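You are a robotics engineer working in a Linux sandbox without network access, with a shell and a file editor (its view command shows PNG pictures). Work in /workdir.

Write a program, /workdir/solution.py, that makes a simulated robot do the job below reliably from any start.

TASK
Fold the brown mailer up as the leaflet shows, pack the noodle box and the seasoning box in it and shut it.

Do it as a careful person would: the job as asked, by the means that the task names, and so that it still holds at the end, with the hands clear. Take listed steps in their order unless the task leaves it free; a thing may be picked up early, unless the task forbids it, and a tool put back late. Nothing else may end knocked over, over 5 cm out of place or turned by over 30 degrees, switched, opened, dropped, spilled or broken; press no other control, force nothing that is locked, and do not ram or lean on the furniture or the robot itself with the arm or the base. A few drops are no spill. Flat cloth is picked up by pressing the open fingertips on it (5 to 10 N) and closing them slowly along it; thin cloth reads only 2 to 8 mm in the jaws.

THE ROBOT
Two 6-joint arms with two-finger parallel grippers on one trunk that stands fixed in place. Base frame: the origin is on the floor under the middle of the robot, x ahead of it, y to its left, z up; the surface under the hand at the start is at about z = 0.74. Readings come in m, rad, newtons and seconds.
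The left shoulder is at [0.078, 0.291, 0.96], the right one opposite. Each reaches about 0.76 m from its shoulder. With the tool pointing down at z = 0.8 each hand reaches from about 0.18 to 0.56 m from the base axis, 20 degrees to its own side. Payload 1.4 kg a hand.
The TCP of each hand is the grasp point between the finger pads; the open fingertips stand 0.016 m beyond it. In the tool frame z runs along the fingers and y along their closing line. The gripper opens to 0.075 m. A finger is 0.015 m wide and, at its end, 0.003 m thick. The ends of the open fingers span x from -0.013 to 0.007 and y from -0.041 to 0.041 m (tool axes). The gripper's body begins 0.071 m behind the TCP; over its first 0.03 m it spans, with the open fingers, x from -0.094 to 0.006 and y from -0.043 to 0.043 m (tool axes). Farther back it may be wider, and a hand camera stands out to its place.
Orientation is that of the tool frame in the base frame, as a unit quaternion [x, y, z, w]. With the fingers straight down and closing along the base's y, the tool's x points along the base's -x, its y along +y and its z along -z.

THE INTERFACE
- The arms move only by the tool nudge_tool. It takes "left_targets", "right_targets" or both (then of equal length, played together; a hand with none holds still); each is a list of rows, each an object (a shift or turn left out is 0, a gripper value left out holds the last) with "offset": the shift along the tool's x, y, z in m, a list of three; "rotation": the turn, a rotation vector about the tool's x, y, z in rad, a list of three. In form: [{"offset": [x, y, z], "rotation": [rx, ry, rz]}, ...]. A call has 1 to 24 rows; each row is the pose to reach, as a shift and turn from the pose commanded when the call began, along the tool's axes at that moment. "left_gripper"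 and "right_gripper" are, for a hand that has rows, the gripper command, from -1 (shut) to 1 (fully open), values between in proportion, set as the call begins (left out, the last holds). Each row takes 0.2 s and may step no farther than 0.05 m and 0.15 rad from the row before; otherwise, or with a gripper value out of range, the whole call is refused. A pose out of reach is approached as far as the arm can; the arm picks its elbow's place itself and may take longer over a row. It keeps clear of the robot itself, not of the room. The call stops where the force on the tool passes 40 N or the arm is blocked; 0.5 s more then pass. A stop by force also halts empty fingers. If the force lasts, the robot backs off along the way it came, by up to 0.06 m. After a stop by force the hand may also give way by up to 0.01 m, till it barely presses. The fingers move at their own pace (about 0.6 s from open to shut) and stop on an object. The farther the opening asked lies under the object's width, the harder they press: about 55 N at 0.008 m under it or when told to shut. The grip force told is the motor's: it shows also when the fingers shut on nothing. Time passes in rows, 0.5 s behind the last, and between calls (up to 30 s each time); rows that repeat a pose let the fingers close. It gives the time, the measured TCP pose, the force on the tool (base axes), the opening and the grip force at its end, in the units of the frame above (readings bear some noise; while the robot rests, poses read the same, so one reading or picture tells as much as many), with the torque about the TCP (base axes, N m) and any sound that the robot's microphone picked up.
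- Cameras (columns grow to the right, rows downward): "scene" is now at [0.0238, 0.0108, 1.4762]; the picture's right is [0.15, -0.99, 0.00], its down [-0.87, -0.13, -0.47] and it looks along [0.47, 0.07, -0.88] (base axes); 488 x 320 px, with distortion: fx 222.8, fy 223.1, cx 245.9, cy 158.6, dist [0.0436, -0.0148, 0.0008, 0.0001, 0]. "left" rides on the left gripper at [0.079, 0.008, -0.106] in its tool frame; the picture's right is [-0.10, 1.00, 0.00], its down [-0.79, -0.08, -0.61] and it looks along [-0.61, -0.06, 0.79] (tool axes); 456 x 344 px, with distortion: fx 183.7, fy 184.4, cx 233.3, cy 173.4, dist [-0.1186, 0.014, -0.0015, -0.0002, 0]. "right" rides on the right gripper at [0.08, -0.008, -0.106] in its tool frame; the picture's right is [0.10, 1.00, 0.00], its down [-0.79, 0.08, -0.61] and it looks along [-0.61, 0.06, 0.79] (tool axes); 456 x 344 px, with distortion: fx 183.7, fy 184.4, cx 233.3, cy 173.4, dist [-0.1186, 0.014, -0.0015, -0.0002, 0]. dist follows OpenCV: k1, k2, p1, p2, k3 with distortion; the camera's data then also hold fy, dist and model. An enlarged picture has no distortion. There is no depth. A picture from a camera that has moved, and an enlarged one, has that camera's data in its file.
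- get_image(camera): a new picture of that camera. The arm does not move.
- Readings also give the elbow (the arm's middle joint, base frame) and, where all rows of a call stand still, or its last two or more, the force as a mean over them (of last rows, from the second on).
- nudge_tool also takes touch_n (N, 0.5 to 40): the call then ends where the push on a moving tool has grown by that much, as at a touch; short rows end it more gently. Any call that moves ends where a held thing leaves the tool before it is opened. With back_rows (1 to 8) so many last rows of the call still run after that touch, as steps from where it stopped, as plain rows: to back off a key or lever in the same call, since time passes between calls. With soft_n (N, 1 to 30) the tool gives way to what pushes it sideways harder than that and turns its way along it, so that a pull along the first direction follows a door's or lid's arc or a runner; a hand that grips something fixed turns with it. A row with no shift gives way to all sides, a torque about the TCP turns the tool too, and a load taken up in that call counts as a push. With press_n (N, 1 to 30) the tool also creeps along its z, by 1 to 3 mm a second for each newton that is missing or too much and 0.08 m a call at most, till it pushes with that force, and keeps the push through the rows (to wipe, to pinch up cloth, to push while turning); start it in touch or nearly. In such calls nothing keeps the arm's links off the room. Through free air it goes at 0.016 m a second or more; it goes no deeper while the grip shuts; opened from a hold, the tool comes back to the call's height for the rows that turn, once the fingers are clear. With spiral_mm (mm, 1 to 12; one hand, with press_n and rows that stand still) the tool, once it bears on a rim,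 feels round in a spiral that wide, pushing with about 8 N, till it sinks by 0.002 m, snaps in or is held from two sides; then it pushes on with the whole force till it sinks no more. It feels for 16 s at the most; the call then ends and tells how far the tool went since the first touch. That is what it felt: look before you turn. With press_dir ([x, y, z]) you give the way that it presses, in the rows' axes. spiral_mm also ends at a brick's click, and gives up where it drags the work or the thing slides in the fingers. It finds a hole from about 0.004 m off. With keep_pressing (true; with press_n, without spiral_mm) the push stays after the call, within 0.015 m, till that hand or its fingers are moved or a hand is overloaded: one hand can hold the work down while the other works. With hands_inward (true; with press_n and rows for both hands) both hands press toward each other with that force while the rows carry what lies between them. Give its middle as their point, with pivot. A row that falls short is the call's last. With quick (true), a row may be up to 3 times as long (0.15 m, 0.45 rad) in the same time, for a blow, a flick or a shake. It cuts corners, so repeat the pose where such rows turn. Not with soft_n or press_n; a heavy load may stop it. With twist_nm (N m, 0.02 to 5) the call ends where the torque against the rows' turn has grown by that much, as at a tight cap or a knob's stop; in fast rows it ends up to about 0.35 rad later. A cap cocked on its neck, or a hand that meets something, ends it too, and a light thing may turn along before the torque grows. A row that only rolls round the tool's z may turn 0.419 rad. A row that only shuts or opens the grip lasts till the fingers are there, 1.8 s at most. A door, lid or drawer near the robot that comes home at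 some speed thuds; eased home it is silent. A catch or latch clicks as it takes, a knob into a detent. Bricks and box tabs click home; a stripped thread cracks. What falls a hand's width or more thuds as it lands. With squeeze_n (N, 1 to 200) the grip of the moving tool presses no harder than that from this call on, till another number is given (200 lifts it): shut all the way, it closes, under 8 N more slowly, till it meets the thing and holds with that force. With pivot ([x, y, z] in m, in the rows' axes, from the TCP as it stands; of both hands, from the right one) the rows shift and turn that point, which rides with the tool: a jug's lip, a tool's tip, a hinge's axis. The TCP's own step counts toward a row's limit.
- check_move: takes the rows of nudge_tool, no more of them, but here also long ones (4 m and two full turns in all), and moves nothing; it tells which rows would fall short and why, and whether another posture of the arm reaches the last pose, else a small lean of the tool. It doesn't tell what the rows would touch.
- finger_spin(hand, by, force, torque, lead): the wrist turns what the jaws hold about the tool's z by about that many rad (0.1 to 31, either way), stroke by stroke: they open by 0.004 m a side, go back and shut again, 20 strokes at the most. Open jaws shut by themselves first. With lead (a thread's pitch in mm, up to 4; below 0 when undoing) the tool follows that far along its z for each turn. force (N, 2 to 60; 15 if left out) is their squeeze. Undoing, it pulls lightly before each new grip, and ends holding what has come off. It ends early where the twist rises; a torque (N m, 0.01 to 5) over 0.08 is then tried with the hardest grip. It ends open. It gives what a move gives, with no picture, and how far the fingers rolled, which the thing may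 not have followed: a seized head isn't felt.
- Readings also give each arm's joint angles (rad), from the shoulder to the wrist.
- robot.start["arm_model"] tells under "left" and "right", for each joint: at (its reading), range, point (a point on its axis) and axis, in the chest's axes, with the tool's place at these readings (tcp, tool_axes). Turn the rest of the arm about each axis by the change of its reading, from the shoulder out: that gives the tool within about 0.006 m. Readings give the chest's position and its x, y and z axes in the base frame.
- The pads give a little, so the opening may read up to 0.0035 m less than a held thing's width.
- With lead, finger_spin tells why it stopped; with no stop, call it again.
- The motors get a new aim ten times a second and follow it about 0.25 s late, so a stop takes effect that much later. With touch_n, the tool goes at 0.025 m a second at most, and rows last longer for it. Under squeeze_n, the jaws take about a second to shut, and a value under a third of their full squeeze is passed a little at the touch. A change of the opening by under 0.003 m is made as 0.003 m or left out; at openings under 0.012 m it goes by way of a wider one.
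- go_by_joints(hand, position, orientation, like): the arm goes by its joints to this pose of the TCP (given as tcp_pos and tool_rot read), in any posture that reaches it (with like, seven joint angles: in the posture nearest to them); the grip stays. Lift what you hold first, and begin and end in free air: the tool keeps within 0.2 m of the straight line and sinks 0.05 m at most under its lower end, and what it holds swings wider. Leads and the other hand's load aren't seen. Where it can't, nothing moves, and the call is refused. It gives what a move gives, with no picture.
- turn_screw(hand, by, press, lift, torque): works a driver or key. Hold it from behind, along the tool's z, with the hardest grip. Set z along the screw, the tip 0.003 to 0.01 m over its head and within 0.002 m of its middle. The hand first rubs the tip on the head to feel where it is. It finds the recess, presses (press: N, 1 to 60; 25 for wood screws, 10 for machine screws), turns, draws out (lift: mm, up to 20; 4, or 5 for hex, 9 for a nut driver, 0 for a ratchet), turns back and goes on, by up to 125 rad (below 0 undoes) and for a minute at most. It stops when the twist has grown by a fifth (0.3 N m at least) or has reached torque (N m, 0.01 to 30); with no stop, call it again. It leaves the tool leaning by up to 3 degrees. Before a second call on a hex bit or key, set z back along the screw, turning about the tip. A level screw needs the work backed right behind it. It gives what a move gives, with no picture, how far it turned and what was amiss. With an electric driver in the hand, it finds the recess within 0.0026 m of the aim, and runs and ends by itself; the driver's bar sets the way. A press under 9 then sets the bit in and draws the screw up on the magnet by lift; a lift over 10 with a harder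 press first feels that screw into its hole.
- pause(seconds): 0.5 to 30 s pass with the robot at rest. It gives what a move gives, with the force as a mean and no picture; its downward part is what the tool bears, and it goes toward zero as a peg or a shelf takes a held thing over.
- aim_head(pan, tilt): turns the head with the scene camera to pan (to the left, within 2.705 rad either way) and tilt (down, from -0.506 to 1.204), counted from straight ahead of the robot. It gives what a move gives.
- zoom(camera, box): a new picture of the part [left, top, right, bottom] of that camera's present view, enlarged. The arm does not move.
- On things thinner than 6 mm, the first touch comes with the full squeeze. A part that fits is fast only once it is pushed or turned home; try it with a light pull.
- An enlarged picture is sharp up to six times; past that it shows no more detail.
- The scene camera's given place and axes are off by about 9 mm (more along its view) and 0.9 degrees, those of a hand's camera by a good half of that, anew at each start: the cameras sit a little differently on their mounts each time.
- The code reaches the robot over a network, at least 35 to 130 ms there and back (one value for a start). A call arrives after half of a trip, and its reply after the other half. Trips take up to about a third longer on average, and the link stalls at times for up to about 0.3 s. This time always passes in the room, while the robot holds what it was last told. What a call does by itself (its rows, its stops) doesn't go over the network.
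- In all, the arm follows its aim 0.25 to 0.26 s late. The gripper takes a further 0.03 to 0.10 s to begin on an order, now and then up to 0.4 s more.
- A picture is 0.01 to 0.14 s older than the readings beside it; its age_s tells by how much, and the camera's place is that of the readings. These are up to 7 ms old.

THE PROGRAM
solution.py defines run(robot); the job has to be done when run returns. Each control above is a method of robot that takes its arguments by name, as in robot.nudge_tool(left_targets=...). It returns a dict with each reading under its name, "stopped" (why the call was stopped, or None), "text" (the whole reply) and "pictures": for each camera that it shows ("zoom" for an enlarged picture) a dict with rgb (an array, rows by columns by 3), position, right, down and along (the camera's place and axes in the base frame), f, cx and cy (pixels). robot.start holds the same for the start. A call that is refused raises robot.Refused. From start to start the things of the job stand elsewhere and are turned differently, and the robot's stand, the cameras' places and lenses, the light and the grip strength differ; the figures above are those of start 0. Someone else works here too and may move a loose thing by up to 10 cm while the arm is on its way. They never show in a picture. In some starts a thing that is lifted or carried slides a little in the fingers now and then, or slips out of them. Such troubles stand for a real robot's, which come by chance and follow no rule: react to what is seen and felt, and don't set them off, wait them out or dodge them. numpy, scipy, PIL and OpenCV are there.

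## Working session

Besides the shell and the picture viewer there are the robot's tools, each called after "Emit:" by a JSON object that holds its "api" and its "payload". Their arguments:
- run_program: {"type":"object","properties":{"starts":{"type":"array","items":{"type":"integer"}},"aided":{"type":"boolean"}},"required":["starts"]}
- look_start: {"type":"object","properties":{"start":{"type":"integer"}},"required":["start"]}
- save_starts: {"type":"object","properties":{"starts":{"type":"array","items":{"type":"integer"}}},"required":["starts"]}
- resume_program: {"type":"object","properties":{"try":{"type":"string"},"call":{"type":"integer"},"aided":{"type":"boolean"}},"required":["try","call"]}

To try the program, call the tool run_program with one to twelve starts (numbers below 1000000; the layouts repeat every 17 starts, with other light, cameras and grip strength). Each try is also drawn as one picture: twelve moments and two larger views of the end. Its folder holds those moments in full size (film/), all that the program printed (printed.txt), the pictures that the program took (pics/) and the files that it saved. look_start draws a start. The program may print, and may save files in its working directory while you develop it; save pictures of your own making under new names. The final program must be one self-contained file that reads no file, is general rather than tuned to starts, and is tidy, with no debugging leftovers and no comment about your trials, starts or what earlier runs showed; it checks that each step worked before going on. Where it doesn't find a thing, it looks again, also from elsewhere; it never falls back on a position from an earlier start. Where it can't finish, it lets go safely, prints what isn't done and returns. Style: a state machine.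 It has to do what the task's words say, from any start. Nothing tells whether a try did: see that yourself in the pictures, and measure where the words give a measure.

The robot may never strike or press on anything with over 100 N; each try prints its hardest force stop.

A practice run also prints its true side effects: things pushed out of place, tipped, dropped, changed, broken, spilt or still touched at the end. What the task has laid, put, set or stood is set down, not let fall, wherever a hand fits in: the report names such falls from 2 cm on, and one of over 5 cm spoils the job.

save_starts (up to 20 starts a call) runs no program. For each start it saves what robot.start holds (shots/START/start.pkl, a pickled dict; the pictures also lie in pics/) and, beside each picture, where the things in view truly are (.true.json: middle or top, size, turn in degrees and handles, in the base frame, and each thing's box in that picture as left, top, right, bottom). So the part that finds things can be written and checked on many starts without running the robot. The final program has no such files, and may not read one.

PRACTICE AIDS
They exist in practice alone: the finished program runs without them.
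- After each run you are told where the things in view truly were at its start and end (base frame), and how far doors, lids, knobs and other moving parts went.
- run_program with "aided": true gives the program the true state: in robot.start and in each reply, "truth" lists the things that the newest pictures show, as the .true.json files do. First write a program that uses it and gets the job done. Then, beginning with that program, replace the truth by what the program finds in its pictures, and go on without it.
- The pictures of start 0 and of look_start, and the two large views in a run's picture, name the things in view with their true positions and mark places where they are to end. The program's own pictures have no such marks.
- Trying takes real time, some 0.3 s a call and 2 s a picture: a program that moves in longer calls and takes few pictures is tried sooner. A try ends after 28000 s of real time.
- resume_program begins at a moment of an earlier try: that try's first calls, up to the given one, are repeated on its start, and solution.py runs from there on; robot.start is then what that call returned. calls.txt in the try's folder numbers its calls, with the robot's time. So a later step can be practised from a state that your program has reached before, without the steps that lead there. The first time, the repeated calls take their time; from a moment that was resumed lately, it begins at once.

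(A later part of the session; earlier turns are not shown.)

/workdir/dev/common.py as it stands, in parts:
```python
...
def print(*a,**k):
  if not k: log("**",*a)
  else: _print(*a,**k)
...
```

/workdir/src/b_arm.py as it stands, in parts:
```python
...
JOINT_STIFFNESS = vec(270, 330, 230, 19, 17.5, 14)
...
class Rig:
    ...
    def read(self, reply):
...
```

```bash
cd /workdir; cat dev/hooks.py dev/build.py dev/lk.py dev/load.py dev/plan.py dev/dry.py dev/l.sh; nproc; free -g; ls runs | tail -12
```

```text
# ======== development hooks (not part of the final program)
import pickle, time, sys, base64, zlib, traceback
np.set_printoptions(precision=1, suppress=True, linewidth=220)
_LOG = open('log.txt', 'a')
def log(*a): print(*a, file=_LOG, flush=True)
SHORT = {'front wall': 'F', 'back wall': 'B', 'lid': 'Lid', 'tuck flap': 'T'}
LONG = {'front wall': 'front', 'back wall': 'back', 'lid': 'lid', 'tuck flap': 'flap'}
for _s, _g in (('left', -1), ('right', 1)):
    for _n, _k, _l in (('front ear', 'fe', 'front ear'), ('back ear', 'be', 'back ear'), ('outer wall', 'o', 'outer'), ('wall top', 't', 'top'), ('inner wall', 'i', 'inner'), ('lid wing', 'w', 'wing')):
        SHORT[_s + ' ' + _n] = _s[0].upper() + _k; LONG[_s + ' ' + _n] = (_l, _g)
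class Spy:
    def __init__(s, robot, n=0):
        s._r = robot; s.start = robot.start; s.Refused = robot.Refused; s.n = n; s.T = {}; s.t = 0; s.angles = {}; s.note(robot.start)
    def note(s, r):
        t = r.get('truth') or []
        if 'left_moment' in r: s.last = r
        s.now = {x['name']: x for x in (t['things'] if isinstance(t, dict) else t)}; s.T.update(s.now); s.t = r.get('time_s', s.t)
        s.angles.update({LONG[n[13:]]: x['now'] for n, x in s.now.items() if 'now' in x and n[13:] in LONG})
    def __getattr__(s, name):
        def f(**k):
            r = getattr(s._r, name)(**k); s.n += 1; s.note(r)
            x = ' | '.join(l for l in r['text'].split('\n') if l and not l.startswith(('time_s', 'left_', 'right_', 'chest', 'head pan')) and 'joints allow' not in l and 'stops so far' not in l)
            if x and name in ('nudge_tool', 'pause'): log('   !! #%d' % s.n, x[:260])
            return r
        return f
    def tstr(s):
        m = s.now.get('brown mailer')
        o = '' if not m else 'M%s y%s t%s ' % ([int(round(v * 1000)) for v in m['centre']], m['yaw'], m.get('tilt'))
        o += ''.join('%s%s y%.0f t%s ' % (n[0].upper(), [int(round(v * 1000)) for v in t['centre']], t['yaw'], t.get('tilt')) for n, t in s.now.items() if n.endswith(' box') and abs(t['centre'][1]) < 0.2)
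        return o + ' '.join('%s=%.0f' % (SHORT[n[13:]], t['now']) for n, t in sorted(s.now.items()) if 'now' in t and n[13:] in SHORT and abs(t['now']) > 1.5 and (n[13:] in ('lid', 'tuck flap') or 'wing' in n or abs(t['now'] - 90) > 2.5))
def say(w, *arms, tag=''):
    for a in arms: pickle.dump((a.name, tag, a.aimed, a.joints, a.force, np.array(w.robot.last[a.name + '_moment'])), open('rec.pkl', 'ab'))
    Mi = inverse(w.mailer.frame)
    log('#%d %.0fs' % (w.robot.n, w.robot.t), tag, *['%s %s P%s w%.0f' % (a.name[0], apply(Mi, a.pose[:3, 3]), (Mi[:3, :3] @ a.push).round(), a.width) for a in arms], w.robot.tstr())
def seen_log(w, f, loose):
    R = {v: SHORT[k] for k, v in LONG.items()}; m = w.robot.now.get('brown mailer'); T = f.mailer.frame
    off = '' if not m else 'off%s %.1f' % ((T[:2, 3] - 1000 * np.array(m['centre'][:2])).round(), wrap(yaw_of(T) - m['yaw']))
    log('   look#%d %.2f n%d' % (w.robot.n, f.share, f.count), off, ' '.join('%s=%.0f/%.0f' % (R[h], f.mailer.angles[h], w.robot.angles.get(h, 0)) for h in HINGES if abs(f.mailer.angles[h] - w.robot.angles.get(h, 0)) > 2.5 or loose.get(h, 0) > 5))
def keep_look(w, pictures, guesses, spread):
    P = [dict(rgb=p.rgb, eye=p.eye, f=p.focus[0], fy=p.focus[1], cx=p.centre[0], cy=p.centre[1], dist=p.lens, covered=p.covered) for p in pictures]
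    pickle.dump((w.robot.n, P, w.mailer.frame, w.mailer.angles, guesses, spread, dict(w.robot.angles), w.robot.now.get('brown mailer')), open('looks.pkl', 'ab'))
_CL = {}
def _enc(o, memo):
    if type(o).__name__ in _CL and not isinstance(o, type):
        if id(o) not in memo:
            memo[id(o)] = d = {'__c': type(o).__name__}; d['v'] = {k: _enc(v, memo) for k, v in vars(o).items() if k not in ('robot', 'shots')}
        return memo[id(o)]
    if isinstance(o, dict): return {k: _enc(v, memo) for k, v in o.items()}
    if isinstance(o, (list, tuple)): return type(o)(_enc(v, memo) for v in o)
    return o
def _dec(o, memo):
    if isinstance(o, dict) and '__c' in o:
        if id(o) not in memo:
            memo[id(o)] = x = object.__new__(_CL[o['__c']]); x.__dict__.update({k: _dec(v, memo) for k, v in o['v'].items()})
        return memo[id(o)]
    if isinstance(o, dict): return {k: _dec(v, memo) for k, v in o.items()}
    if isinstance(o, (list, tuple)): return type(o)(_dec(v, memo) for v in o)
    return o
def _classes(): _CL.update({k: v for k, v in globals().items() if isinstance(v, type) and k in ('Worker', 'Mover', 'Job', 'Folder', 'Packer', 'Arm', 'Mailer', 'Sighting', 'Box', 'Solid')})
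def checkpoint(w, name):
    w.heard = ''; _classes(); pickle.dump((w.robot.n, w.robot.angles, _enc(w, {})), open('ck_%s.pkl' % name, 'wb')); log('== checkpoint', name, 'call', w.robot.n, 't %.0f' % w.robot.t, w.robot.tstr())
def restore(robot, blob, cls):
    _classes(); n, ang, e = pickle.loads(zlib.decompress(base64.b64decode(blob))); e['__c'] = cls.__name__; w = _dec(e, {}); w.robot = Spy(robot, n); w.robot.angles = {**ang, **w.robot.angles}; w.heard = ''; return w
RESUME = None
# build.py final | dev [max failures] [stop state] [checkpoint.pkl ...]
import sys,glob,base64,zlib,pickle,re
s=''.join(open(f).read() for f in sorted(glob.glob('/workdir/src/*.py')))
if sys.argv[1]=='final':
    s=re.sub(r'(?m)^ *(say|log|seen_log|keep_look|checkpoint)\(.*\n','',s)
    s=re.sub(r'\n{4,}','\n\n\n',s); s=re.sub(r'(?<!\n)\n\n(# -----)',r'\n\n\n\1',s)
else:
    s+=open('/workdir/dev/hooks.py').read()
    a=sys.argv[2:]; cks=[x for x in a if x.endswith('.pkl')]; a=[x for x in a if x not in cks]
    if cks:
        b=open(cks[0],'rb').read(); s+='RESUME = %r\n'%base64.b64encode(zlib.compress(b)).decode(); print('resume at call',pickle.loads(b)[0])
    s+='MOST_FAILURES = %s\nSTOP = %r\n'%(a[0] if a else 2, a[1].replace('_',' ') if len(a)>1 else None)
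    s=s.replace('    job, name = Job(robot), "find the things"\n','    job, name = begin(robot)\n').replace('def run(robot):','def run_states(robot):')
    s+=open('/workdir/dev/common.py').read()
compile(s,'solution.py','exec'); open('/workdir/solution.py','w').write(s)
# lk.py RUN call... : overlays of the logged looks (model before the fit)
exec(open('/workdir/dev/load.py').read())
def looks(run):
    f=open(glob.glob(f'/workdir/runs/{run}*/looks.pkl')[0],'rb'); out=[]
    while True:
        try: out.append(pickle.load(f))
        except EOFError: return out
def pics(L):
    P=[]
    for d in L[1]:
        p=Picture(d,d['eye']); p.covered=d['covered']; P.append(p)
    return P
if __name__=='__main__' and len(sys.argv)>2:
    ims=[]
    for L in looks(sys.argv[1]):
        if str(L[0]) in sys.argv[2:]:
            for p in pics(L): ims.append(overlay(p,Mailer(L[2],L[3]),1.5))
    grid(ims,2)
import glob,pickle,json,sys,os,time
for f in sorted(glob.glob('/workdir/src/*.py')): exec(compile(open(f).read(),f,'exec'))
np.set_printoptions(precision=2,suppress=True,linewidth=200)
def overlay(pic,m=None,scale=2,mask=True):
    im=cv2.resize(pic.rgb[:,:,::-1],None,fx=scale,fy=scale,interpolation=cv2.INTER_CUBIC).copy()
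    if mask:
        cs,_=cv2.findContours(cv2.resize(pic.covered,None,fx=scale,fy=scale),cv2.RETR_LIST,cv2.CHAIN_APPROX_NONE); cv2.drawContours(im,cs,-1,(255,255,0),1)
    if m is not None:
        e=Edges(m,pic)
        for p,r in zip(e.pixels,e.rim): cv2.circle(im,tuple(((p+.5)*scale-.5).round().astype(int)),1,(0,0,255) if r else (0,255,0),-1)
    return im
def grid(ims,cols,out='/tmp/a.png'):
    h=max(i.shape[0] for i in ims);w=max(i.shape[1] for i in ims)
    ims=[cv2.copyMakeBorder(i,0,h-i.shape[0],0,w-i.shape[1],cv2.BORDER_CONSTANT) for i in ims]
    while len(ims)%cols: ims.append(np.zeros_like(ims[0]))
    cv2.imwrite(out,np.vstack([np.hstack(ims[i:i+cols]) for i in range(0,len(ims),cols)]))
class Fake:
    def __init__(s,i): s.start=pickle.load(open(f'/workdir/shots/{i}/start.pkl','rb'))
def true_things(i):
    T={}
    for f in glob.glob(f'/workdir/shots/{i}/pics/*.true.json'):
        for t in json.load(open(f))['things']: T[t['name']]=t
    return T
_cwd=os.getcwd(); os.chdir('/tmp'); exec(open('/workdir/dev/hooks.py').read()); os.chdir(_cwd)
def log(*a): print(*a)
def loadck(f):
    _classes(); n,ang,e=pickle.load(open(f,'rb')); return _dec(e,{})
def runpic(f):
    d=json.load(open(f[:-4]+'.json')); d={k:np.array(v) if isinstance(v,list) else v for k,v in d.items()}; d['rgb']=cv2.imread(f)[:,:,::-1].copy(); return d
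np.set_printoptions(precision=2)
exec(open('/workdir/dev/load.py').read())
from scipy.optimize import minimize
ARMS={1:Arm('right'),-1:Arm('left')}
def att(az,lean,cam,s=1):
    "pointing azimuth, lean, camera azimuth in the mailer frame, mirrored for s=-1"
    return hand((0,0,0),vec(s*cos(az)*sin(lean),sin(az)*sin(lean),-cos(lean)),vec(s*cos(cam),sin(cam),0))
def mailer(frame,**k):
    a={}
    for n,v in k.items():
        n=n.replace('_',' ')
        if n in PANELS: a[n]=v
        else:
            for s,x in zip((1,-1),v if isinstance(v,tuple) else (v,v)): a[n,s]=x
    return Mailer(frame).changed(a)
def gaps(arm,T,width,m,touch=(),others=(),far=605):
    "margin(deg), gap of cards, gap of touched cards beyond the fingertip, table/trunk, other arm"
    q,mg=arm.solve(T); S=arm_solids(arm,q,width)
    P=mailer_points(m,but=touch); g1=min(s.distance(F,P) for s,F in S)
    g2=99
    if touch:
        P=mailer_points(m,but=[n for n in NAMES if n not in touch]); loc=apply(inverse(T),P); P=P[loc[:,2]<-12]
        if len(P): g2=min(s.distance(F,P) for s,F in S)
    body=[x for i,x in enumerate(S) if i not in (0,2)]
    g3=Room([],far).gap(body)
    g4=99
    for O in others:
        sk=np.vstack([apply(F,s.skin) for s,F in O]); g4=min(g4,min(s.distance(F,sk) for s,F in S))
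        sk=np.vstack([apply(F,s.skin) for s,F in S]); g4=min(g4,min(s.distance(F,sk) for s,F in O))
    return vec(np.degrees(mg),g1,g2,g3,g4)
def sol(arm,T,width=0): return arm_solids(arm,arm.solve(T)[0],width)
def draw(items,m,out='/tmp/a.png'):
    "items: list of solids lists; three orthographic views"
    ims=[]
    for (a,b,sa,sb,ca,cb) in ((1,0,-1,-1,0,380),(1,2,-1,-1,0,900),(0,2,1,-1,380,900)):
        im=np.full((460,460,3),255,np.uint8); f=lambda P:(np.c_[sa*(P[:,a]-ca),sb*(P[:,b]-cb)]*0.85+230).round().astype(np.int32)
        fr=m.frames()
        for n,p in PANELS.items(): cv2.polylines(im,[f(apply(fr[n],np.insert(p.outline,2,1.5,1)))],True,(20,80,160),1,cv2.LINE_AA)
        for S,c in zip(items,[(200,0,0),(0,140,0),(0,0,0),(160,0,160)]*3):
            for s,F in S: cv2.polylines(im,[cv2.convexHull(f(apply(F,s.corners)))],True,c,1,cv2.LINE_AA)
        ims.append(im)
    return np.hstack(ims)
def densify(s,step=7.0):
    h=ConvexHull(s.corners); P=[s.skin]
    for t in h.simplices:
        for i,j in ((0,1),(1,2),(0,2)):
            a,b=s.corners[t[i]],s.corners[t[j]]; P.append(np.linspace(a,b,int(np.linalg.norm(a-b)/step)+2))
    s.skin=np.unique(np.vstack(P).round(0),axis=0)
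for _s in [*FINGERS[1],*FINGERS[-1],*HAND_PARTS,*WRIST_PARTS]: densify(_s)
# dry.py checkpoint.pkl [state] : the dev solution with ideal arms and no pictures
import os,sys,pickle,time; ck=os.path.abspath(sys.argv[1]); os.chdir('/tmp'); G={}; exec(compile(open('/workdir/solution.py').read(),'solution.py','exec'),G); np=G['np']
G['log']=lambda *a:None; G['say']=lambda *a,**k:None
n=[0,0]; t=[time.time()]
def cp(w,name): print(name,n,'%.0fs'%(time.time()-t[0])); t[0]=time.time()
G['checkpoint']=cp
def play(s,tracks,widths=None,**o):
    n[0]+=1; n[1]+=max(map(len,tracks.values())); s.clicks+=1
    for a,r in tracks.items(): a.aimed=a.joints=r[-1]
    for a,w in (widths or {}).items(): a.width=max(w,3.0) if not (o.get('squeeze_n')==25 and w==0 and a.width>70) else 51.0
G['Rig'].play=play; G['Rig'].read=lambda s,r:None
G['Arm'].push=property(lambda s:np.array([0,0,-20.])); G['Arm'].pushing=lambda s,T,f:T
Wk=G['Worker']; Wk.fit_mailer=lambda *a,**k:True; Wk.look_at_box=lambda s,n:s.boxes[n]
Wk.hand_picture=lambda s,a:None; Wk.scene=lambda s,*a,**k:None
G['find_box']=lambda name,*a,**k:w.boxes.get(name) or G['Box'](name,w.mailer.frame@G['shift'](0,13,3))
class R:
    start={}; Refused=KeyError
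    def __getattr__(s,n): return lambda **k:{'text':''}
G['_classes'](); _,_,e=pickle.load(open(ck,'rb')); e['__c']='Job'; w=G['_dec'](e,{}); w.robot=G['Spy'](R())
for k,v in dict(locked=set(),holder=None,failures=0,clicks=0,gaze=(0.0,1.1)).items(): w.__dict__.setdefault(k,v)
for a in w.arms: a.__dict__.setdefault('load',[])
G['begin']=lambda r:(w,sys.argv[2].replace('_',' ') if len(sys.argv)>2 else w.state)
G['run_states'](R())
# l.sh RUN_START FROM TO [angles to drop]: the log between two calls
cd /workdir; d=$(ls -d runs/${1/_/_start}); awk -v a=${2:-0} -v b=${3:-9999} '{if (match($0,/#[0-9]+/)) n=substr($0,RSTART+1,RLENGTH-1)+0; else if (match($0,/call [0-9]+/)) n=substr($0,RSTART+5,RLENGTH-5)+0; if (n>=a && n<=b) print}' $d/log.txt | grep -v 'held thing left' | sed -e 's/ t0 / /' -e 's/the commanded pose is now the measured one//' -e 's/(the readings are from after the stop);//' -e "s/ \(${4:-zz}\)=[0-9-]*\( \|$\)/ /g" -e "s/ \(${4:-zz}\)=[0-9-]*\( \|$\)/ /g" -e "s,[NS]\\[[^]]*\\] y[-0-9]* t[0-9]* *,,g" -e 's/  */ /g' -e 's/\[ /[/g' -e 's/\. / /g' -e 's/\.\]/]/g' -e 's/\(y-\?[0-9]*\)\.0/\1/' | cut -c1-200
2
               total        used        free      shared  buff/cache   available
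Mem:               3           0           3           0           0           3
Swap:              0           0           0
050_start0
051_start0
052_start0
053_start0
054_start0
055_start0
057_start1
057_start11
057_start2
057_start3
057_start5
057_start7
```

```bash
cd /workdir; cat dev/common.py; ls start0 start0/pics; ls runs/057_start2 runs/057_start2/pics | head -40; du -sh runs; df -h /workdir | tail -1; cat shots/0/pics/*scene*.true.json | head -c 2500
```

```text
class Stop(Exception): pass
def begin(robot):
  if RESUME is None: return Job(Spy(robot)), "find the things"
  w=restore(robot,RESUME,Job); return w, w.state
_ck=checkpoint
def checkpoint(w,name):
  w.state=name; _ck(w,name.replace(' the','').replace(' ','_')+('%d'%w.failures if w.failures else ''))
  if name==STOP: raise Stop()
_print=print
def print(*a,**k):
  if not k: log("**",*a)
  else: _print(*a,**k)
def run(robot):
  try: run_states(robot)
  except Stop: pass
  except Exception: log('** CRASH',traceback.format_exc()[-900:])
  log('== end cpu %.0f'%time.process_time())
start0:
pics

start0/pics:
000_left.json
000_left.png
000_right.json
000_right.png
000_scene.json
000_scene.png
runs/057_start2:
calls.txt
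ck_calibrate_arms.pkl
ck_calibrate_cameras.pkl
ck_find_things.pkl
ck_fold_back_wall.pkl
ck_fold_back_wall1.pkl
ck_fold_front_wall.pkl
ck_fold_left_ears.pkl
ck_fold_left_side.pkl
ck_fold_left_wing.pkl
ck_fold_right_ears.pkl
ck_fold_right_side.pkl
ck_fold_right_wing.pkl
ck_lift_edges.pkl
ck_make_room.pkl
ck_make_room1.pkl
ck_pack_noodle_box.pkl
ck_pack_seasoning_box.pkl
ck_shut_lid.pkl
ck_shut_lid1.pkl
ck_slide_blank.pkl
film
film.png
log.txt
looks.pkl
pics
printed.txt
rec.pkl
solution.py

runs/057_start2/pics:
000_left.json
000_left.png
000_right.json
000_right.png
000_scene.json
000_scene.png
006_scene.json
006_scene.png
1.1G	runs
/dev/vda        252G  2.6G   79G   4% /
{"time_s": 0.0, "things": [{"name": "brown mailer", "centre": [0.408, -0.043, 0.741], "size": [0.196, 0.118, 0.003], "yaw": -27.0, "tilt": 0, "foot_top_z": [0.74, 0.743], "box": [249, 134, 303, 188]}, {"name": "noodle box", "centre": [0.5, 0.472, 0.751], "size": [0.13, 0.054, 0.022], "yaw": 47.0, "tilt": 0, "foot_top_z": [0.74, 0.762], "box": [139, 107, 167, 137]}, {"name": "brown mailer inside", "top": [0.41, -0.039, 0.743], "size": [0.152, 0.091], "yaw": -27.0}, {"name": "seasoning box", "centre": [0.326, -0.277, 0.749], "size": [0.08, 0.048, 0.018], "yaw": 115.0, "tilt": 0, "foot_top_z": [0.74, 0.758], "box": [328, 179, 357, 198]}, {"name": "brown mailer front wall", "centre": [0.367, -0.123, 0.741], "moves": "turns", "axis": [-0.89, 0.46, 0.0], "pivot": [0.381, -0.095, 0.741], "now": 0.0, "shut_open": [90.0, 0.0], "box": [276, 150, 318, 198]}, {"name": "brown mailer left front ear", "centre": [0.26, -0.066, 0.741], "handles": [[0.243, -0.053, 0.741]], "moves": "turns", "axis": [0.46, 0.89, 0.0], "pivot": [0.282, -0.08, 0.741], "now": -0.0, "shut_open": [90.0, 0.0], "box": [269, 188, 291, 207]}, {"name":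 "brown mailer left outer wall", "centre": [0.293, 0.017, 0.741], "moves": "turns", "axis": [0.46, 0.89, 0.0], "pivot": [0.321, 0.003, 0.741], "now": -0.0, "shut_open": [90.0, 0.0], "box": [238, 170, 275, 203]}, {"name": "brown mailer left back ear", "centre": [0.342, 0.092, 0.741], "handles": [[0.322, 0.098, 0.741]], "moves": "turns", "axis": [0.46, 0.89, 0.0], "pivot": [0.366, 0.082, 0.741], "now": 0.0, "shut_open": [90.0, 0.0], "box": [231, 161, 248, 179]}, {"name": "brown mailer left lid wing", "centre": [0.393, 0.168, 0.741], "handles": [[0.379, 0.189, 0.741]], "moves": "turns", "axis": [0.46, 0.89, 0.0], "pivot": [0.413, 0.155, 0.741], "now": 0.0, "shut_open": [90.0, 0.0], "box": [210, 144, 236, 163]}, {"name": "brown mailer left wall top", "centre": [0.262, 0.033, 0.741], "moves": "turns", "axis": [0.46, 0.89, 0.0], "pivot": [0.265, 0.032, 0.741], "now": -0.0, "shut_open": [90.0, 0.0], "box": [238, 183, 265, 203]}, {"name": "brown mailer left inner wall", "centre": [0.231, 0.049, 0.741], "handles": [[0.211, 0.06, 0.741]], "moves": "turns", "axis": [0.46, 0.89, 0.0], "pivot": [0.259, 0.035, 0.741], "now": -0.0, "shut_open": [90.0, 0.0], "box": [228, 185, 264, 214]}, {"name": "brown mailer right front ear", "centre": [0.475, -0.178, 0.741], "handles": [[0.495, -0.184, 0.741]], "moves": "turns", "axis": [-0.46, -0.89, 0.0], "pivot": [0.45, -0.167, 0.
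```

```bash
cd /workdir; bash dev/l.sh 057_5 541 700 'Lw\|Rw'; echo; bash dev/l.sh 057_3 570 700 'Lw\|Rw'
```

```text
 look#541 0.68 n232 off[-10 0] -0.6 Lw=93/94
== checkpoint shut_lid call 541 t 1109 M[391, -6, 741] y-91 
 look#542 0.67 n229 off[-10 0] -0.6 
 look#544 0.69 n210 off[-10 0] -0.6 
#548 1121s block l [-40.2 63.1 1.2] P[-1 0 -10] w0 M[385, -6, 741] y-89 
 look#549 0.67 n199 off[-10 0] -0.2 
 !! #551 right hand out of reach, approached as far as the arm can: row 2 (row 2: the arm would meet the other arm; short by 0.008 m and 0.017 rad)
** Trouble in 'shut the lid': a move was cut short: out of reach
 look#554 0.76 n94 off[-10 2] -0.2 Lid=-1/-0 T=23/23
 look#558 0.71 n254 off[-10 0] -0.2 Lid=-11/-0 T=50/23
== checkpoint shut_lid1 call 558 t 1142 M[385, -6, 741] y-89 
 look#559 0.70 n251 off[-10 0] -0.3 Lid=-11/-0 T=51/23
 look#561 0.69 n226 off[-10 0] -0.3 Lid=-11/-0 T=50/23
#565 1154s block l [-39.5 62.6 -2.6] P[0 -3 -4] w0 M[380, -7, 741] y-88 
 look#566 0.72 n218 off[-10 -0] -1.1 Lid=-11/-0 T=50/23
#571 1166s down lead [-0 3 -4] r [-39.7 58.9 179.7] P[-2 1 -8] w60 M[380, -7, 741] y-88 Lid=15 T=23
#574 1171s tuck (14, 110) w36 lead [8 6 2] r [-38.7 15.4 161.7] P[-2 1 -4] w37 M[380, -7, 741] y-88 Lid=33 T=23
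#577 1175s tuck (30, 113) w36 lead [8 6 2] r [-43.2 2.2 143.5] P[-0 -0 -2] w37 M[380, -6, 741] y-89 Lid=46 T=23
#580 1179s tuck (50, 115) w37 lead [-5 1 -1] r [-41.7 -24.6 116 ] P[-1 1 -5] w37 M[375, -6, 741] y-87 Lid=66 T=23
#582 1182s tuck (68, 114) w39 lead [-4 2 -2] r [-38.7 -35 84.9] P[-1 2 -3] w40 M[372, -6, 741] y-86 Lid=86 T=23
#585 1186s lid 69 r [-39.2 -45.1 89 ] P[-2 1 -7] w42 M[370, -6, 741] y-85 Lid=82 T=23
#586 1187s lid 72 r [-39.6 -50.7 89.1] P[-1 -1 -3] w54 M[369, -5, 741] y-84 Lid=80 T=23
#589 1191s lid 80 r [-38.4 -54.5 74.8] P[-3 1 -6] w54 M[369, -5, 741] y-84 Lid=86 T=23
#590 1192s lid 89 r [-38.1 -53.6 68.8] P[-8 7 -21] w54 M[369, -5, 741] y-84 Lid=87 T=42
#592 1214s pressed r [-40.6 -52.6 68.2] P[-6 5 -24] w54 M[370, -4, 741] y-85 Lid=87 T=43
#596 1220s let go l [-76.3 76.9 19.9] P[-9 -1 19] w0 M[371, -4, 741] y-85 Lid=60 T=25
 look#597 0.75 n120 off[-10 0] -0.7 F=84/91 Lid=88/60 T=92/25
 look#601 0.80 n277 off[-11 0] -0.5 Lid=91/60 T=85/25
** The mailer is folded, packed and shut.
== end cpu 54

 look#570 0.69 n227 off[-10 2] 0.1 Lid=-3/-0 Lw=94/94
== checkpoint shut_lid call 570 t 1133 M[382, -6, 741] y-91 
 look#571 0.69 n230 off[-10 2] 0.1 Lid=-3/-0
 look#573 0.67 n200 off[-10 2] 0.1 Lid=-3/-0
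#577 1144s block l [-39 63.2 3.5] P[-2 0 -10] w0 M[377, -6, 741] y-89 
 look#578 0.65 n189 off[-10 2] 0.2 Lid=-3/-0
 !! #580 right hand out of reach, approached as far as the arm can: row 2 (row 2: the arm would meet the other arm; short by 0.013 m and 0.017 rad)
** Trouble in 'shut the lid': a move was cut short: out of reach
 look#583 0.84 n123 off[-10 3] 0.3 Lid=94/-0 T=84/21
 look#587 0.68 n233 off[-10 2] 0.2 Lid=-10/-0 T=48/21
== checkpoint shut_lid1 call 587 t 1164 M[377, -6, 741] y-89 
 look#588 0.71 n244 off[-10 2] 0.3 Lid=-10/-0 T=48/21
 look#590 0.70 n218 off[-10 2] 0.2 Lid=-10/-0 T=48/21
 !! #592 stopped in row 2 (left hand): the force on the tool passed its limit at 40 N 
** Trouble in 'shut the lid': a move was cut short: stopped in row 2 (left hand): the force on the tool passed its limit at 40 N 
 look#595 0.69 n227 off[-10 2] 0.2 Lid=-9/-0 T=47/21
 look#597 0.71 n248 off[-10 2] 0.2 Lid=-8/-0 T=47/21
** Not done: shut the lid
== end cpu 56
```

```bash
cd /workdir; ls runs | head -30; ls runs/001*/pics | head -30; ls dev; ls runs/057_start5/pics | wc -l
```

```text
002_start8
003_start8
004_start8
005_start10
006_start10
007_start10
008_start10
009_start10
010_start10
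011_start10
012_start10
013_start2
014_start2
015_start2
015_start8
016_start14
017_start1
017_start12
017_start3
017_start4
018_start1
018_start10
018_start12
018_start8
019_start1
019_start10
019_start14
020_start0
020_start1
020_start10
blank_raw.png
build.py
cal.py
common.py
dry.py
e1.py
e2.py
e3.py
e4.py
ex.py
fit0.py
fit1.py
hooks.py
kin.py
l.sh
last.sh
lib0.py
lk.py
load.py
mk.sh
mock.py
mont.py
names.py
plan.py
smoke.py
src_055
x1.py
x2.py
x3.py
x4.py
x5.py
x6.py
x7.py
272ls: cannot access 'runs/001*/pics': No such file or directory
```

```bash
cd /workdir; ls runs/002_start8/pics | head -30; ls runs/003_start8/pics | head; ls *.png /tmp/*.png 2>/dev/null | head -40
```

```text
000_left.json
000_left.png
000_right.json
000_right.png
000_scene.json
000_scene.png
001_zoom.json
001_zoom.png
002_zoom.json
002_zoom.png
003_zoom.json
003_zoom.png
004_zoom.json
004_zoom.png
005_zoom.json
005_zoom.png
006_zoom.json
006_zoom.png
000_left.json
000_left.png
000_right.json
000_right.png
000_scene.json
000_scene.png
006_scene.json
006_scene.png
007_zoom.json
007_zoom.png
/tmp/a.png
/tmp/b.png
/tmp/m1.png
/tmp/m2.png
```

```bash
cd /workdir; python3 -c "
import cv2,numpy as np
ims=[cv2.imread('runs/002_start8/pics/00%d_zoom.png'%i) for i in range(1,7)]
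print([i.shape for i in ims])
h=max(i.shape[0] for i in ims);w=max(i.shape[1] for i in ims)
ims=[cv2.copyMakeBorder(i,0,h-i.shape[0],0,w-i.shape[1],0) for i in ims]
cv2.imwrite('/tmp/a.png',np.vstack([np.hstack(ims[:3]),np.hstack(ims[3:])]))
"
```

```text
[(321, 488, 3), (321, 488, 3), (321, 488, 3), (321, 488, 3), (321, 488, 3), (321, 488, 3)]
```

View /tmp/a.png

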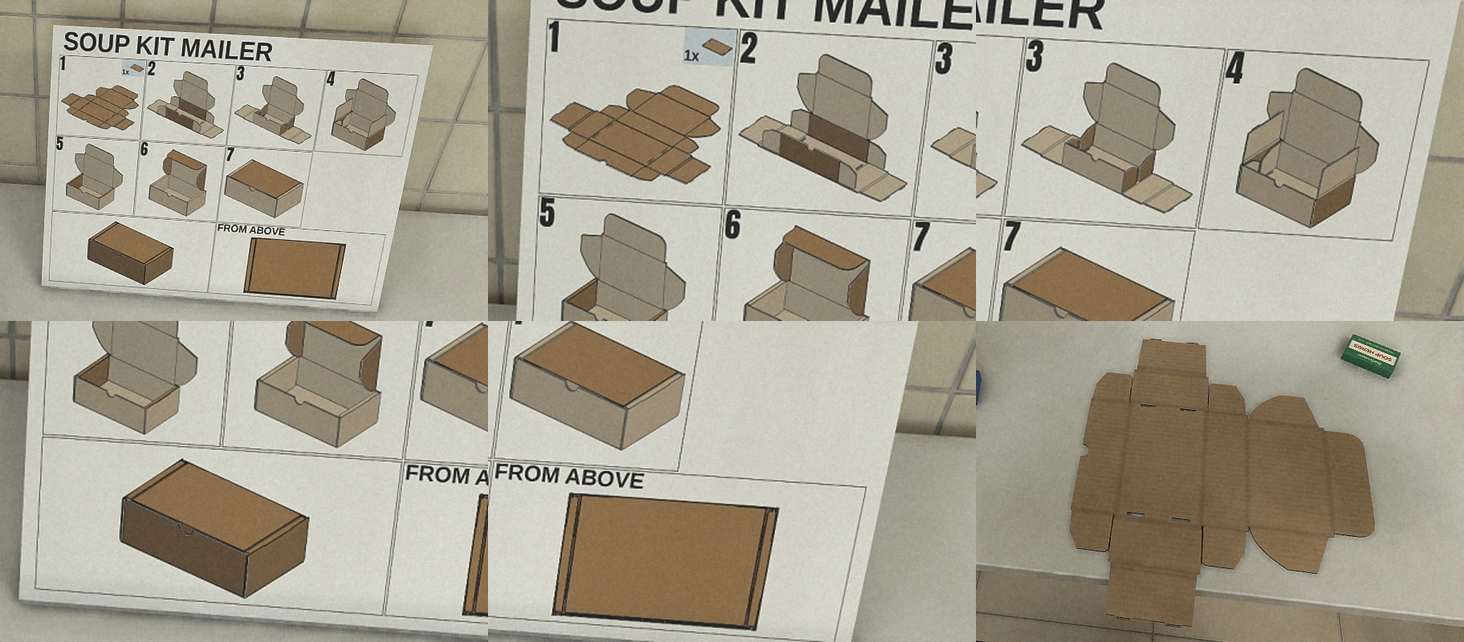

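```bash
cd /workdir; bash dev/l.sh 053_0 526 700 'Lw\|Rw'; echo; bash dev/l.sh 054_0 0 900 'Lw\|Rw'; echo; bash dev/l.sh 055_0 0 900 'Lw\|Rw'
```

```text
 look#526 0.87 n276 off[3 1] -0.2 Rt=85/89 Lt=87/91
== checkpoint fold_wing_-1 call 526 t 1158 M[376, -10, 741] y-83 
-- block_back
 look#528 0.89 n247 off[3 2] -0.2 Rt=85/89 Lt=87/91
#532 1170s block l [-42.9 62.5 2.9] P[3 -0 -10] w0 M[372, -11, 741] y-81 T=21
 look#533 0.85 n229 off[3 2] -0.4 Rt=85/89 Lt=87/91
== checkpoint block_back call 533 t 1170 M[372, -11, 741] y-81 T=21
-- fold_flap
#536 1179s above r [-41.9 48.9 259 ] P[0 -2 3] w39 M[372, -11, 741] y-81 T=21
#537 1182s flap (4, 45) lead [0 0 0] r [-40.9 17.7 234.4] P[1 0 -5] w38 M[372, -11, 741] y-81 Lid=4 T=50
#539 1184s flap (8, 70) lead [0 -1 -3] r [-41 -1.3 206.2] P[0 3 -4] w38 M[372, -11, 741] y-81 Lid=8 T=74
#541 1187s flap (12, 95) lead [0 -2 -0] r [-40.9 -4.9 181.6] P[1 0 -4] w39 M[372, -11, 741] y-81 Lid=12 T=94
#543 1190s flap (20, 113) lead [-2 -3 -2] r [-39.9 -1.3 157.7] P[1 -1 -3] w39 M[372, -11, 741] y-81 T=97
== checkpoint fold_flap call 543 t 1190 M[372, -11, 741] y-81 T=97
-- tuck
#546 1194s tuck (36, 114) lead [-4 -4 -4] r [-39.8 -17.6 135 ] P[1 -3 -1] w39 M[372, -11, 741] y-81 Lid=12 T=114
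#548 1196s tuck (52, 114) lead [-3 -3 -3] r [-39.6 -32.5 109.5] P[-0 2 -1] w39 M[372, -11, 741] y-81 T=65
#550 1199s tuck (68, 112) lead [-4 -3 -5] r [-40.5 -37.3 80 ] P[-0 1 1] w39 M[372, -11, 741] y-81 T=65
== checkpoint tuck call 552 t 1199 M[372, -11, 741] y-81 T=65

-- clear_right
 look#556 0.88 n249 off[3 1] -0.4 T=65/65 Rt=84/89 Lt=87/91
== checkpoint clear_right call 556 t 1207 M[372, -11, 741] y-81 T=65
-- tuck
#562 1220s down lead [2 1 -0] r [-38.9 37.8 171.5] P[-1 3 -6] w60 M[372, -11, 741] y-81 Lid=6 T=101
#565 1225s tuck (14, 110) w37 lead [-2 -1 3] r [-40.3 12.8 157.1] P[1 -2 -1] w38 M[372, -11, 742] y-81 Lid=15 T=109
#568 1229s tuck (30, 113) w37 lead [5 4 3] r [-38.9 -10.1 141 ] P[-1 3 -6] w37 M[366, -11, 741] y-80 Lid=28 T=112
#569 1231s tuck (50, 113) w38 lead [5 4 3] r [-39.3 -28.6 111.8] P[1 -0 4] w37 M[369, -10, 741] y-81 Lid=49 T=114
#572 1235s tuck (68, 112) w40 lead [1 2 1] r [-41.8 -36.7 81.9] P[0 2 -1] w40 M[373, -9, 741] y-82 Lid=68 T=106
== checkpoint tuck call 574 t 1235 M[373, -9, 741] y-82 Lid=68 T=106
-- press_lid
#577 1240s opened r [-43.4 -37.8 90.1] P[-2 2 -15] w67 M[373, -9, 743] y-82 t2 F=87 Lid=65 T=102
#580 1243s lid 78 r [-45.3 -43.1 81.9] P[1 -4 -19] w69 M[370, -10, 742] y-82 t1 F=86 Lid=61 T=98
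#581 1245s lid 89 r [-44.4 -41.9 62.3] P[-1 3 -16] w71 M[374, -9, 741] y-81 Lid=74 T=77
#583 1266s pressed r [-43.8 -44 57.4] P[-1 3 -23] w72 M[374, -9, 741] y-81 Lid=77 T=72
#585 1271s off r [-36.1 -80.9 110.7] P[2 -4 3] w68 M[358, -12, 741] y-79 Lid=49 T=65
#587 1274s let go l [-70.1 81.5 40.2] P[-3 -1 4] w0 M[358, -12, 741] y-79 Lid=49 T=65
 look#591 0.00 n0 off[-96 403] 41.6 B=92/89 Lid=66/38 T=92/53 Rt=84/88 Lt=87/90
 ~~~~~~~~~~~~~~~^^^^^^^^^^^^^
 File "solution.py", line 1913, in press_lid
 self.look_at_crease("lid")
 ~~~~~~~~~~~~~~~~~~~^^^^^^^
 File "solution.py", line 1480, in look_at_crease
 self.look_at_mailer(*[{hinge: a} for a in range(0, top, 22) if abs(a - self.mailer.angles[hinge]) > 11])
 ~~~~~~~~~~~~~~~~~~~^^^^^^^^^^^^^^^^^^^^^^^^^^^^^^^^^^^^^^^^^^^^^^^^^^^^^^^^^^^^^^^^^^^^^^^^^^^^^^^^^^^^^
 File "solution.py", line 1092, in look_at_mailer
 self.search_mailer(known)
 ~~~~~~~~~~~~~~~~~~^^^^^^^
 File "solution.py", line 1063, in search_mailer
 raise Trouble("the mailer is not to be seen")
<run_path>.Trouble: the mailer is not to be seen


-- press_lid
#576 1238s lid 69 r [-41.5 -45.8 85.9] P[0 -1 -5] w44 M[372, -9, 741] y-81 Lid=70 T=103
#578 1241s lid 72 r [-39.8 -55.2 83.3] P[1 -3 -2] w54 M[370, -10, 741] y-81 Lid=73 T=102
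#581 1244s lid 80 r [-38.3 -59.1 70.5] P[0 -1 -1] w54 M[369, -10, 741] y-81 Lid=82 T=97
#583 1247s lid 89 r [-39 -57.8 57.4] P[-0 -0 -2] w54 M[369, -10, 741] y-81 Lid=90 T=89
#585 1268s pressed r [-39.2 -57.2 55.7] P[1 -1 -6] w54 M[369, -10, 741] y-81 Lid=91 T=88
#587 1272s off r [-46.8 -51.9 131 ] P[2 -2 2] w54 M[369, -10, 741] y-81 Lid=91 T=88
#589 1275s let go l [-73.7 80.2 42 ] P[-0 -1 1] w0 M[369, -10, 741] y-81 Lid=91 T=88
 look#590 0.83 n149 off[3 -2] 0.2 Lid=88/91 T=92/88 Ro=93/90 Rt=84/89 Lo=86/90 Lt=86/90
 look#594 0.81 n284 off[4 -3] 0.1 Lid=85/91 T=92/88 Ro=94/90 Rt=84/89 Lo=92/90 Lt=86/90
== checkpoint press_lid call 594 t 1315 M[369, -10, 741] y-81 
```

```bash
cd /workdir; cat > /tmp/r.py <<'E'
exec(open('/workdir/dev/load.py').read())
def recs(run):
    f=open(f'/workdir/runs/{run}/rec.pkl','rb'); out=[]
    while True:
        try: out.append(pickle.load(f))
        except EOFError: return out
for run in ('057_start5','057_start3','057_start2','057_start11'):
    R=recs(run)
    for r in R:
        if np.linalg.norm(r[4])>24 or r[1].startswith('block') or (r is R[-1]): print(run[4:],r[0],r[1][:22],'q',np.degrees(r[2]).round(),'tau',(JOINT_STIFFNESS*(r[2]-r[3])).round(1),'F',r[4].round())
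E
python3 /tmp/r.py | cut -c1-200; grep -n "^59[0-3]" runs/057_start3/calls.txt | cut -c1-300
```

```text
start5 right hold q [44. 69. 70. 15. 68. 55.] tau [ 1.3 10.4  5.   2.2  2.5 -0.6] F [-1. -6. 24.]
start5 right rock 0 q [ 43.  24. 133. -12. 113.  37.] tau [ 0.2  6.5  0.3 -0.9 -0.6  0.1] F [-10.  -7.  23.]
start5 right rock 8 q [ 39.  22. 139. -20. 106.  37.] tau [-0.3  5.2 -0.2 -0.5 -0.8  0.3] F [-11.  -6.  25.]
start5 left rock 0 q [ 43.  25. 131. -10. 112.  39.] tau [-0.1  5.7  0.4 -1.  -0.6  0.1] F [-12.   8.  22.]
start5 left rock 8 q [ 39.  23. 137. -18. 105.  39.] tau [-0.6  4.6  1.1 -0.8 -0.7  0.2] F [-11.   4.  23.]
start5 left block q [16. 71. 62. 46. 45.  8.] tau [-0.2  1.7  2.9 -0.5  1.6 -0.3] F [-5.  3. 11.]
start5 left block q [18. 63. 76. 36. 45. 14.] tau [1.2 0.7 2.  0.5 0.3 0.1] F [ 3.  3. 16.]
start5 right pressed q [ 54.  24. 119.   9.  85. -38.] tau [-0.7  8.3  2.9  0.4 -0.4 -0. ] F [-4. -5. 26.]
start5 left let go q [14. 57. 74. 45. 43.  8.] tau [-3.4 -2.1 -7.4  1.2 -1.2  0.1] F [ 1.  0. -3.]
start3 right hold q [43. 68. 71. 13. 69. 57.] tau [ 1.2 11.2  1.8  2.7  2.5 -0.7] F [-1. -6. 24.]
start3 left hold q [24. 59. 88. 18. 58. 23.] tau [ 1.   8.9  3.   0.4  3.  -0.6] F [ 1.  5. 24.]
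start3 right rock 0 q [ 43.  22. 135. -13. 114.  39.] tau [ 0.3  6.4 -0.2 -0.9 -0.5  0.1] F [-10.  -5.  25.]
start3 right rock 8 q [ 40.  20. 141. -21. 107.  39.] tau [-0.4  4.2  0.7 -0.6 -0.7  0.3] F [-11.  -5.  24.]
start3 left rock 0 q [ 44.  25. 132. -10. 114.  36.] tau [ 0.9  6.4  0.1 -0.9 -0.5  0.1] F [-9.  6. 23.]
start3 left rock 8 q [ 41.  23. 138. -18. 108.  36.] tau [ 0.   5.   0.3 -0.7 -0.6  0.2] F [-13.   7.  24.]
start3 left block q [17. 69. 65. 44. 46.  5.] tau [-0.6  1.5  2.5 -0.4  1.7 -0.3] F [ 7.  3. 10.]
start2 right hold q [42. 70. 67. 16. 65. 55.] tau [ 1.2 10.8  4.9  2.3  2.5 -0.6] F [-0. -7. 24.]
start2 left hold q [24. 56. 93. 11. 59. 21.] tau [ 1.   8.3  3.2  0.4  2.8 -0.5] F [-1.  6. 23.]
start2 left block q [18. 65. 73. 34. 47.  5.] tau [ 0.   3.7  2.1 -0.4  1.3 -0.2] F [ 5.  3. 10.]
start2 left block q [19. 59. 82. 28. 47.  9.] tau [-0.7 -2.1  3.4  0.2  0.5 -0. ] F [ 3. -0. 12.]
start11 left hold q [44. 69. 69. 16. 65. 51.] tau [ 1.3 10.7  3.1  2.2  2.6 -0.7] F [ 2.  4. 25.]
start11 right hold q [21. 58. 89. 21. 56. 24.] tau [ 1.5  9.   2.   0.6  2.9 -0.5] F [ 0. -5. 24.]
start11 left block q [16. 64. 75. 37. 45.  7.] tau [ 2.3  2.5  3.  -0.6  1.3 -0.3] F [-3.  4. 12.]
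start11 left block q [17. 59. 84. 32. 45. 11.] tau [-0.8  1.2  0.2  0.5  0.4  0. ] F [-1.  2. 15.]
590:590 1169.7 s zoom
591:591 1171.5 s nudge_tool
592:592 1172.6 s nudge_tool
593:593 1173.3 s nudge_tool
```

```bash
cd /workdir; tail -32 runs/057_start5/log.txt | cut -c1-260 | grep -v '^#5[78]'; grep -h '!!' runs/057_start*/log.txt | sed -e 's/#[0-9]*//' -e 's/[0-9.]\+/N/g' | sort | uniq -c | sort -rn | cut -c1-330
```

```text
#533 1091s held l [-61.7  48.4 103.1] P[ 1. -3. -2.] w17 M[391, -6, 742] y-91.0 t0 N[400, -8, 754] y-90 t0 S[398, -8, 774] y-91 t0 Lw=157 Lid=4
   look#535 0.81 n187 off[-10.   1.] -0.8 Lid=-1/4 Lw=95/94
   look#541 0.68 n232 off[-10.   0.] -0.6 Lw=93/94
== checkpoint shut_lid call 541 t 1109 M[391, -6, 741] y-91.0 t0 N[400, -8, 754] y-90 t0 S[398, -8, 774] y-91 t0 
   look#542 0.67 n229 off[-10.   0.] -0.6 
   look#544 0.69 n210 off[-10.   0.] -0.6 
#548 1121s block l [-40.2  63.1   1.2] P[ -1.   0. -10.] w0 M[385, -6, 741] y-89.0 t0 N[395, -7, 754] y-88 t0 S[393, -8, 774] y-88 t0 Lw=94
   look#549 0.67 n199 off[-10.   0.] -0.2 
   !! #551 right hand out of reach, approached as far as the arm can: row 2 (row 2: the arm would meet the other arm; short by 0.008 m and 0.017 rad)
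** Trouble in 'shut the lid': a move was cut short: out of reach
   look#554 0.76 n94 off[-10.   2.] -0.2 Lid=-1/-0 T=23/23
   look#558 0.71 n254 off[-10.   0.] -0.2 Lid=-11/-0 T=50/23
== checkpoint shut_lid1 call 558 t 1142 M[385, -6, 741] y-89.0 t0 N[395, -7, 754] y-88 t0 S[393, -8, 774] y-88 t0 
   look#559 0.70 n251 off[-10.   0.] -0.3 Lid=-11/-0 T=51/23
   look#561 0.69 n226 off[-10.   0.] -0.3 Lid=-11/-0 T=50/23
#565 1154s block l [-39.5  62.6  -2.6] P[ 0. -3. -4.] w0 M[380, -7, 741] y-88.0 t0 N[391, -8, 754] y-87 t0 S[389, -9, 774] y-88 t0 Lw=94
   look#566 0.72 n218 off[-10.  -0.] -1.1 Lid=-11/-0 T=50/23
#590 1192s lid 89 r [-38.1 -53.6  68.8] P[ -8.   7. -21.] w54 M[369, -5, 741] y-84.0 t0 N[381, -6, 754] y-83 t0 S[379, -7, 774] y-84 t0 Lw=94 Lid=87 Rw=94 T=42
#592 1214s pressed r [-40.6 -52.6  68.2] P[ -6.   5. -24.] w54 M[370, -4, 741] y-85.0 t0 N[382, -5, 754] y-84 t0 S[380, -6, 774] y-85 t0 Lw=94 Lid=87 Rw=94 T=43
#596 1220s let go l [-76.3  76.9  19.9] P[-9. -1. 19.] w0 M[371, -4, 741] y-85.0 t0 N[382, -5, 754] y-84 t0 S[381, -5, 774] y-85 t0 Lw=94 Lid=60 Rw=94 T=25
   look#597 0.75 n120 off[-10.   0.] -0.7 F=84/91 Lid=88/60 T=92/25
   look#601 0.80 n277 off[-11.   0.] -0.5 Lid=91/60 T=85/25
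** The mailer is folded, packed and shut.
== end cpu 54
     13    !!  stopped in row N (right hand): the held thing left the tool; the commanded pose is now the measured one
     11    !!  stopped in row N (left hand): the held thing left the tool; the commanded pose is now the measured one
      8    !!  heard: click, click
      6    !!  right hand out of reach, approached as far as the arm can: row N (row N: the arm would meet the other arm; short by N m and N rad)
      1    !!  stopped in row N (right hand): the force on the tool passed its limit at N N (the readings are from after the stop); the commanded pose is now the measured one
      1    !!  stopped in row N (left hand): the force on the tool passed its limit at N N (the readings are from after the stop); the commanded pose is now the measured one
      1    !!  right hand out of reach, approached as far as the arm can: row N (row N: the arm would meet the robot's body; short by N m and N rad)
```

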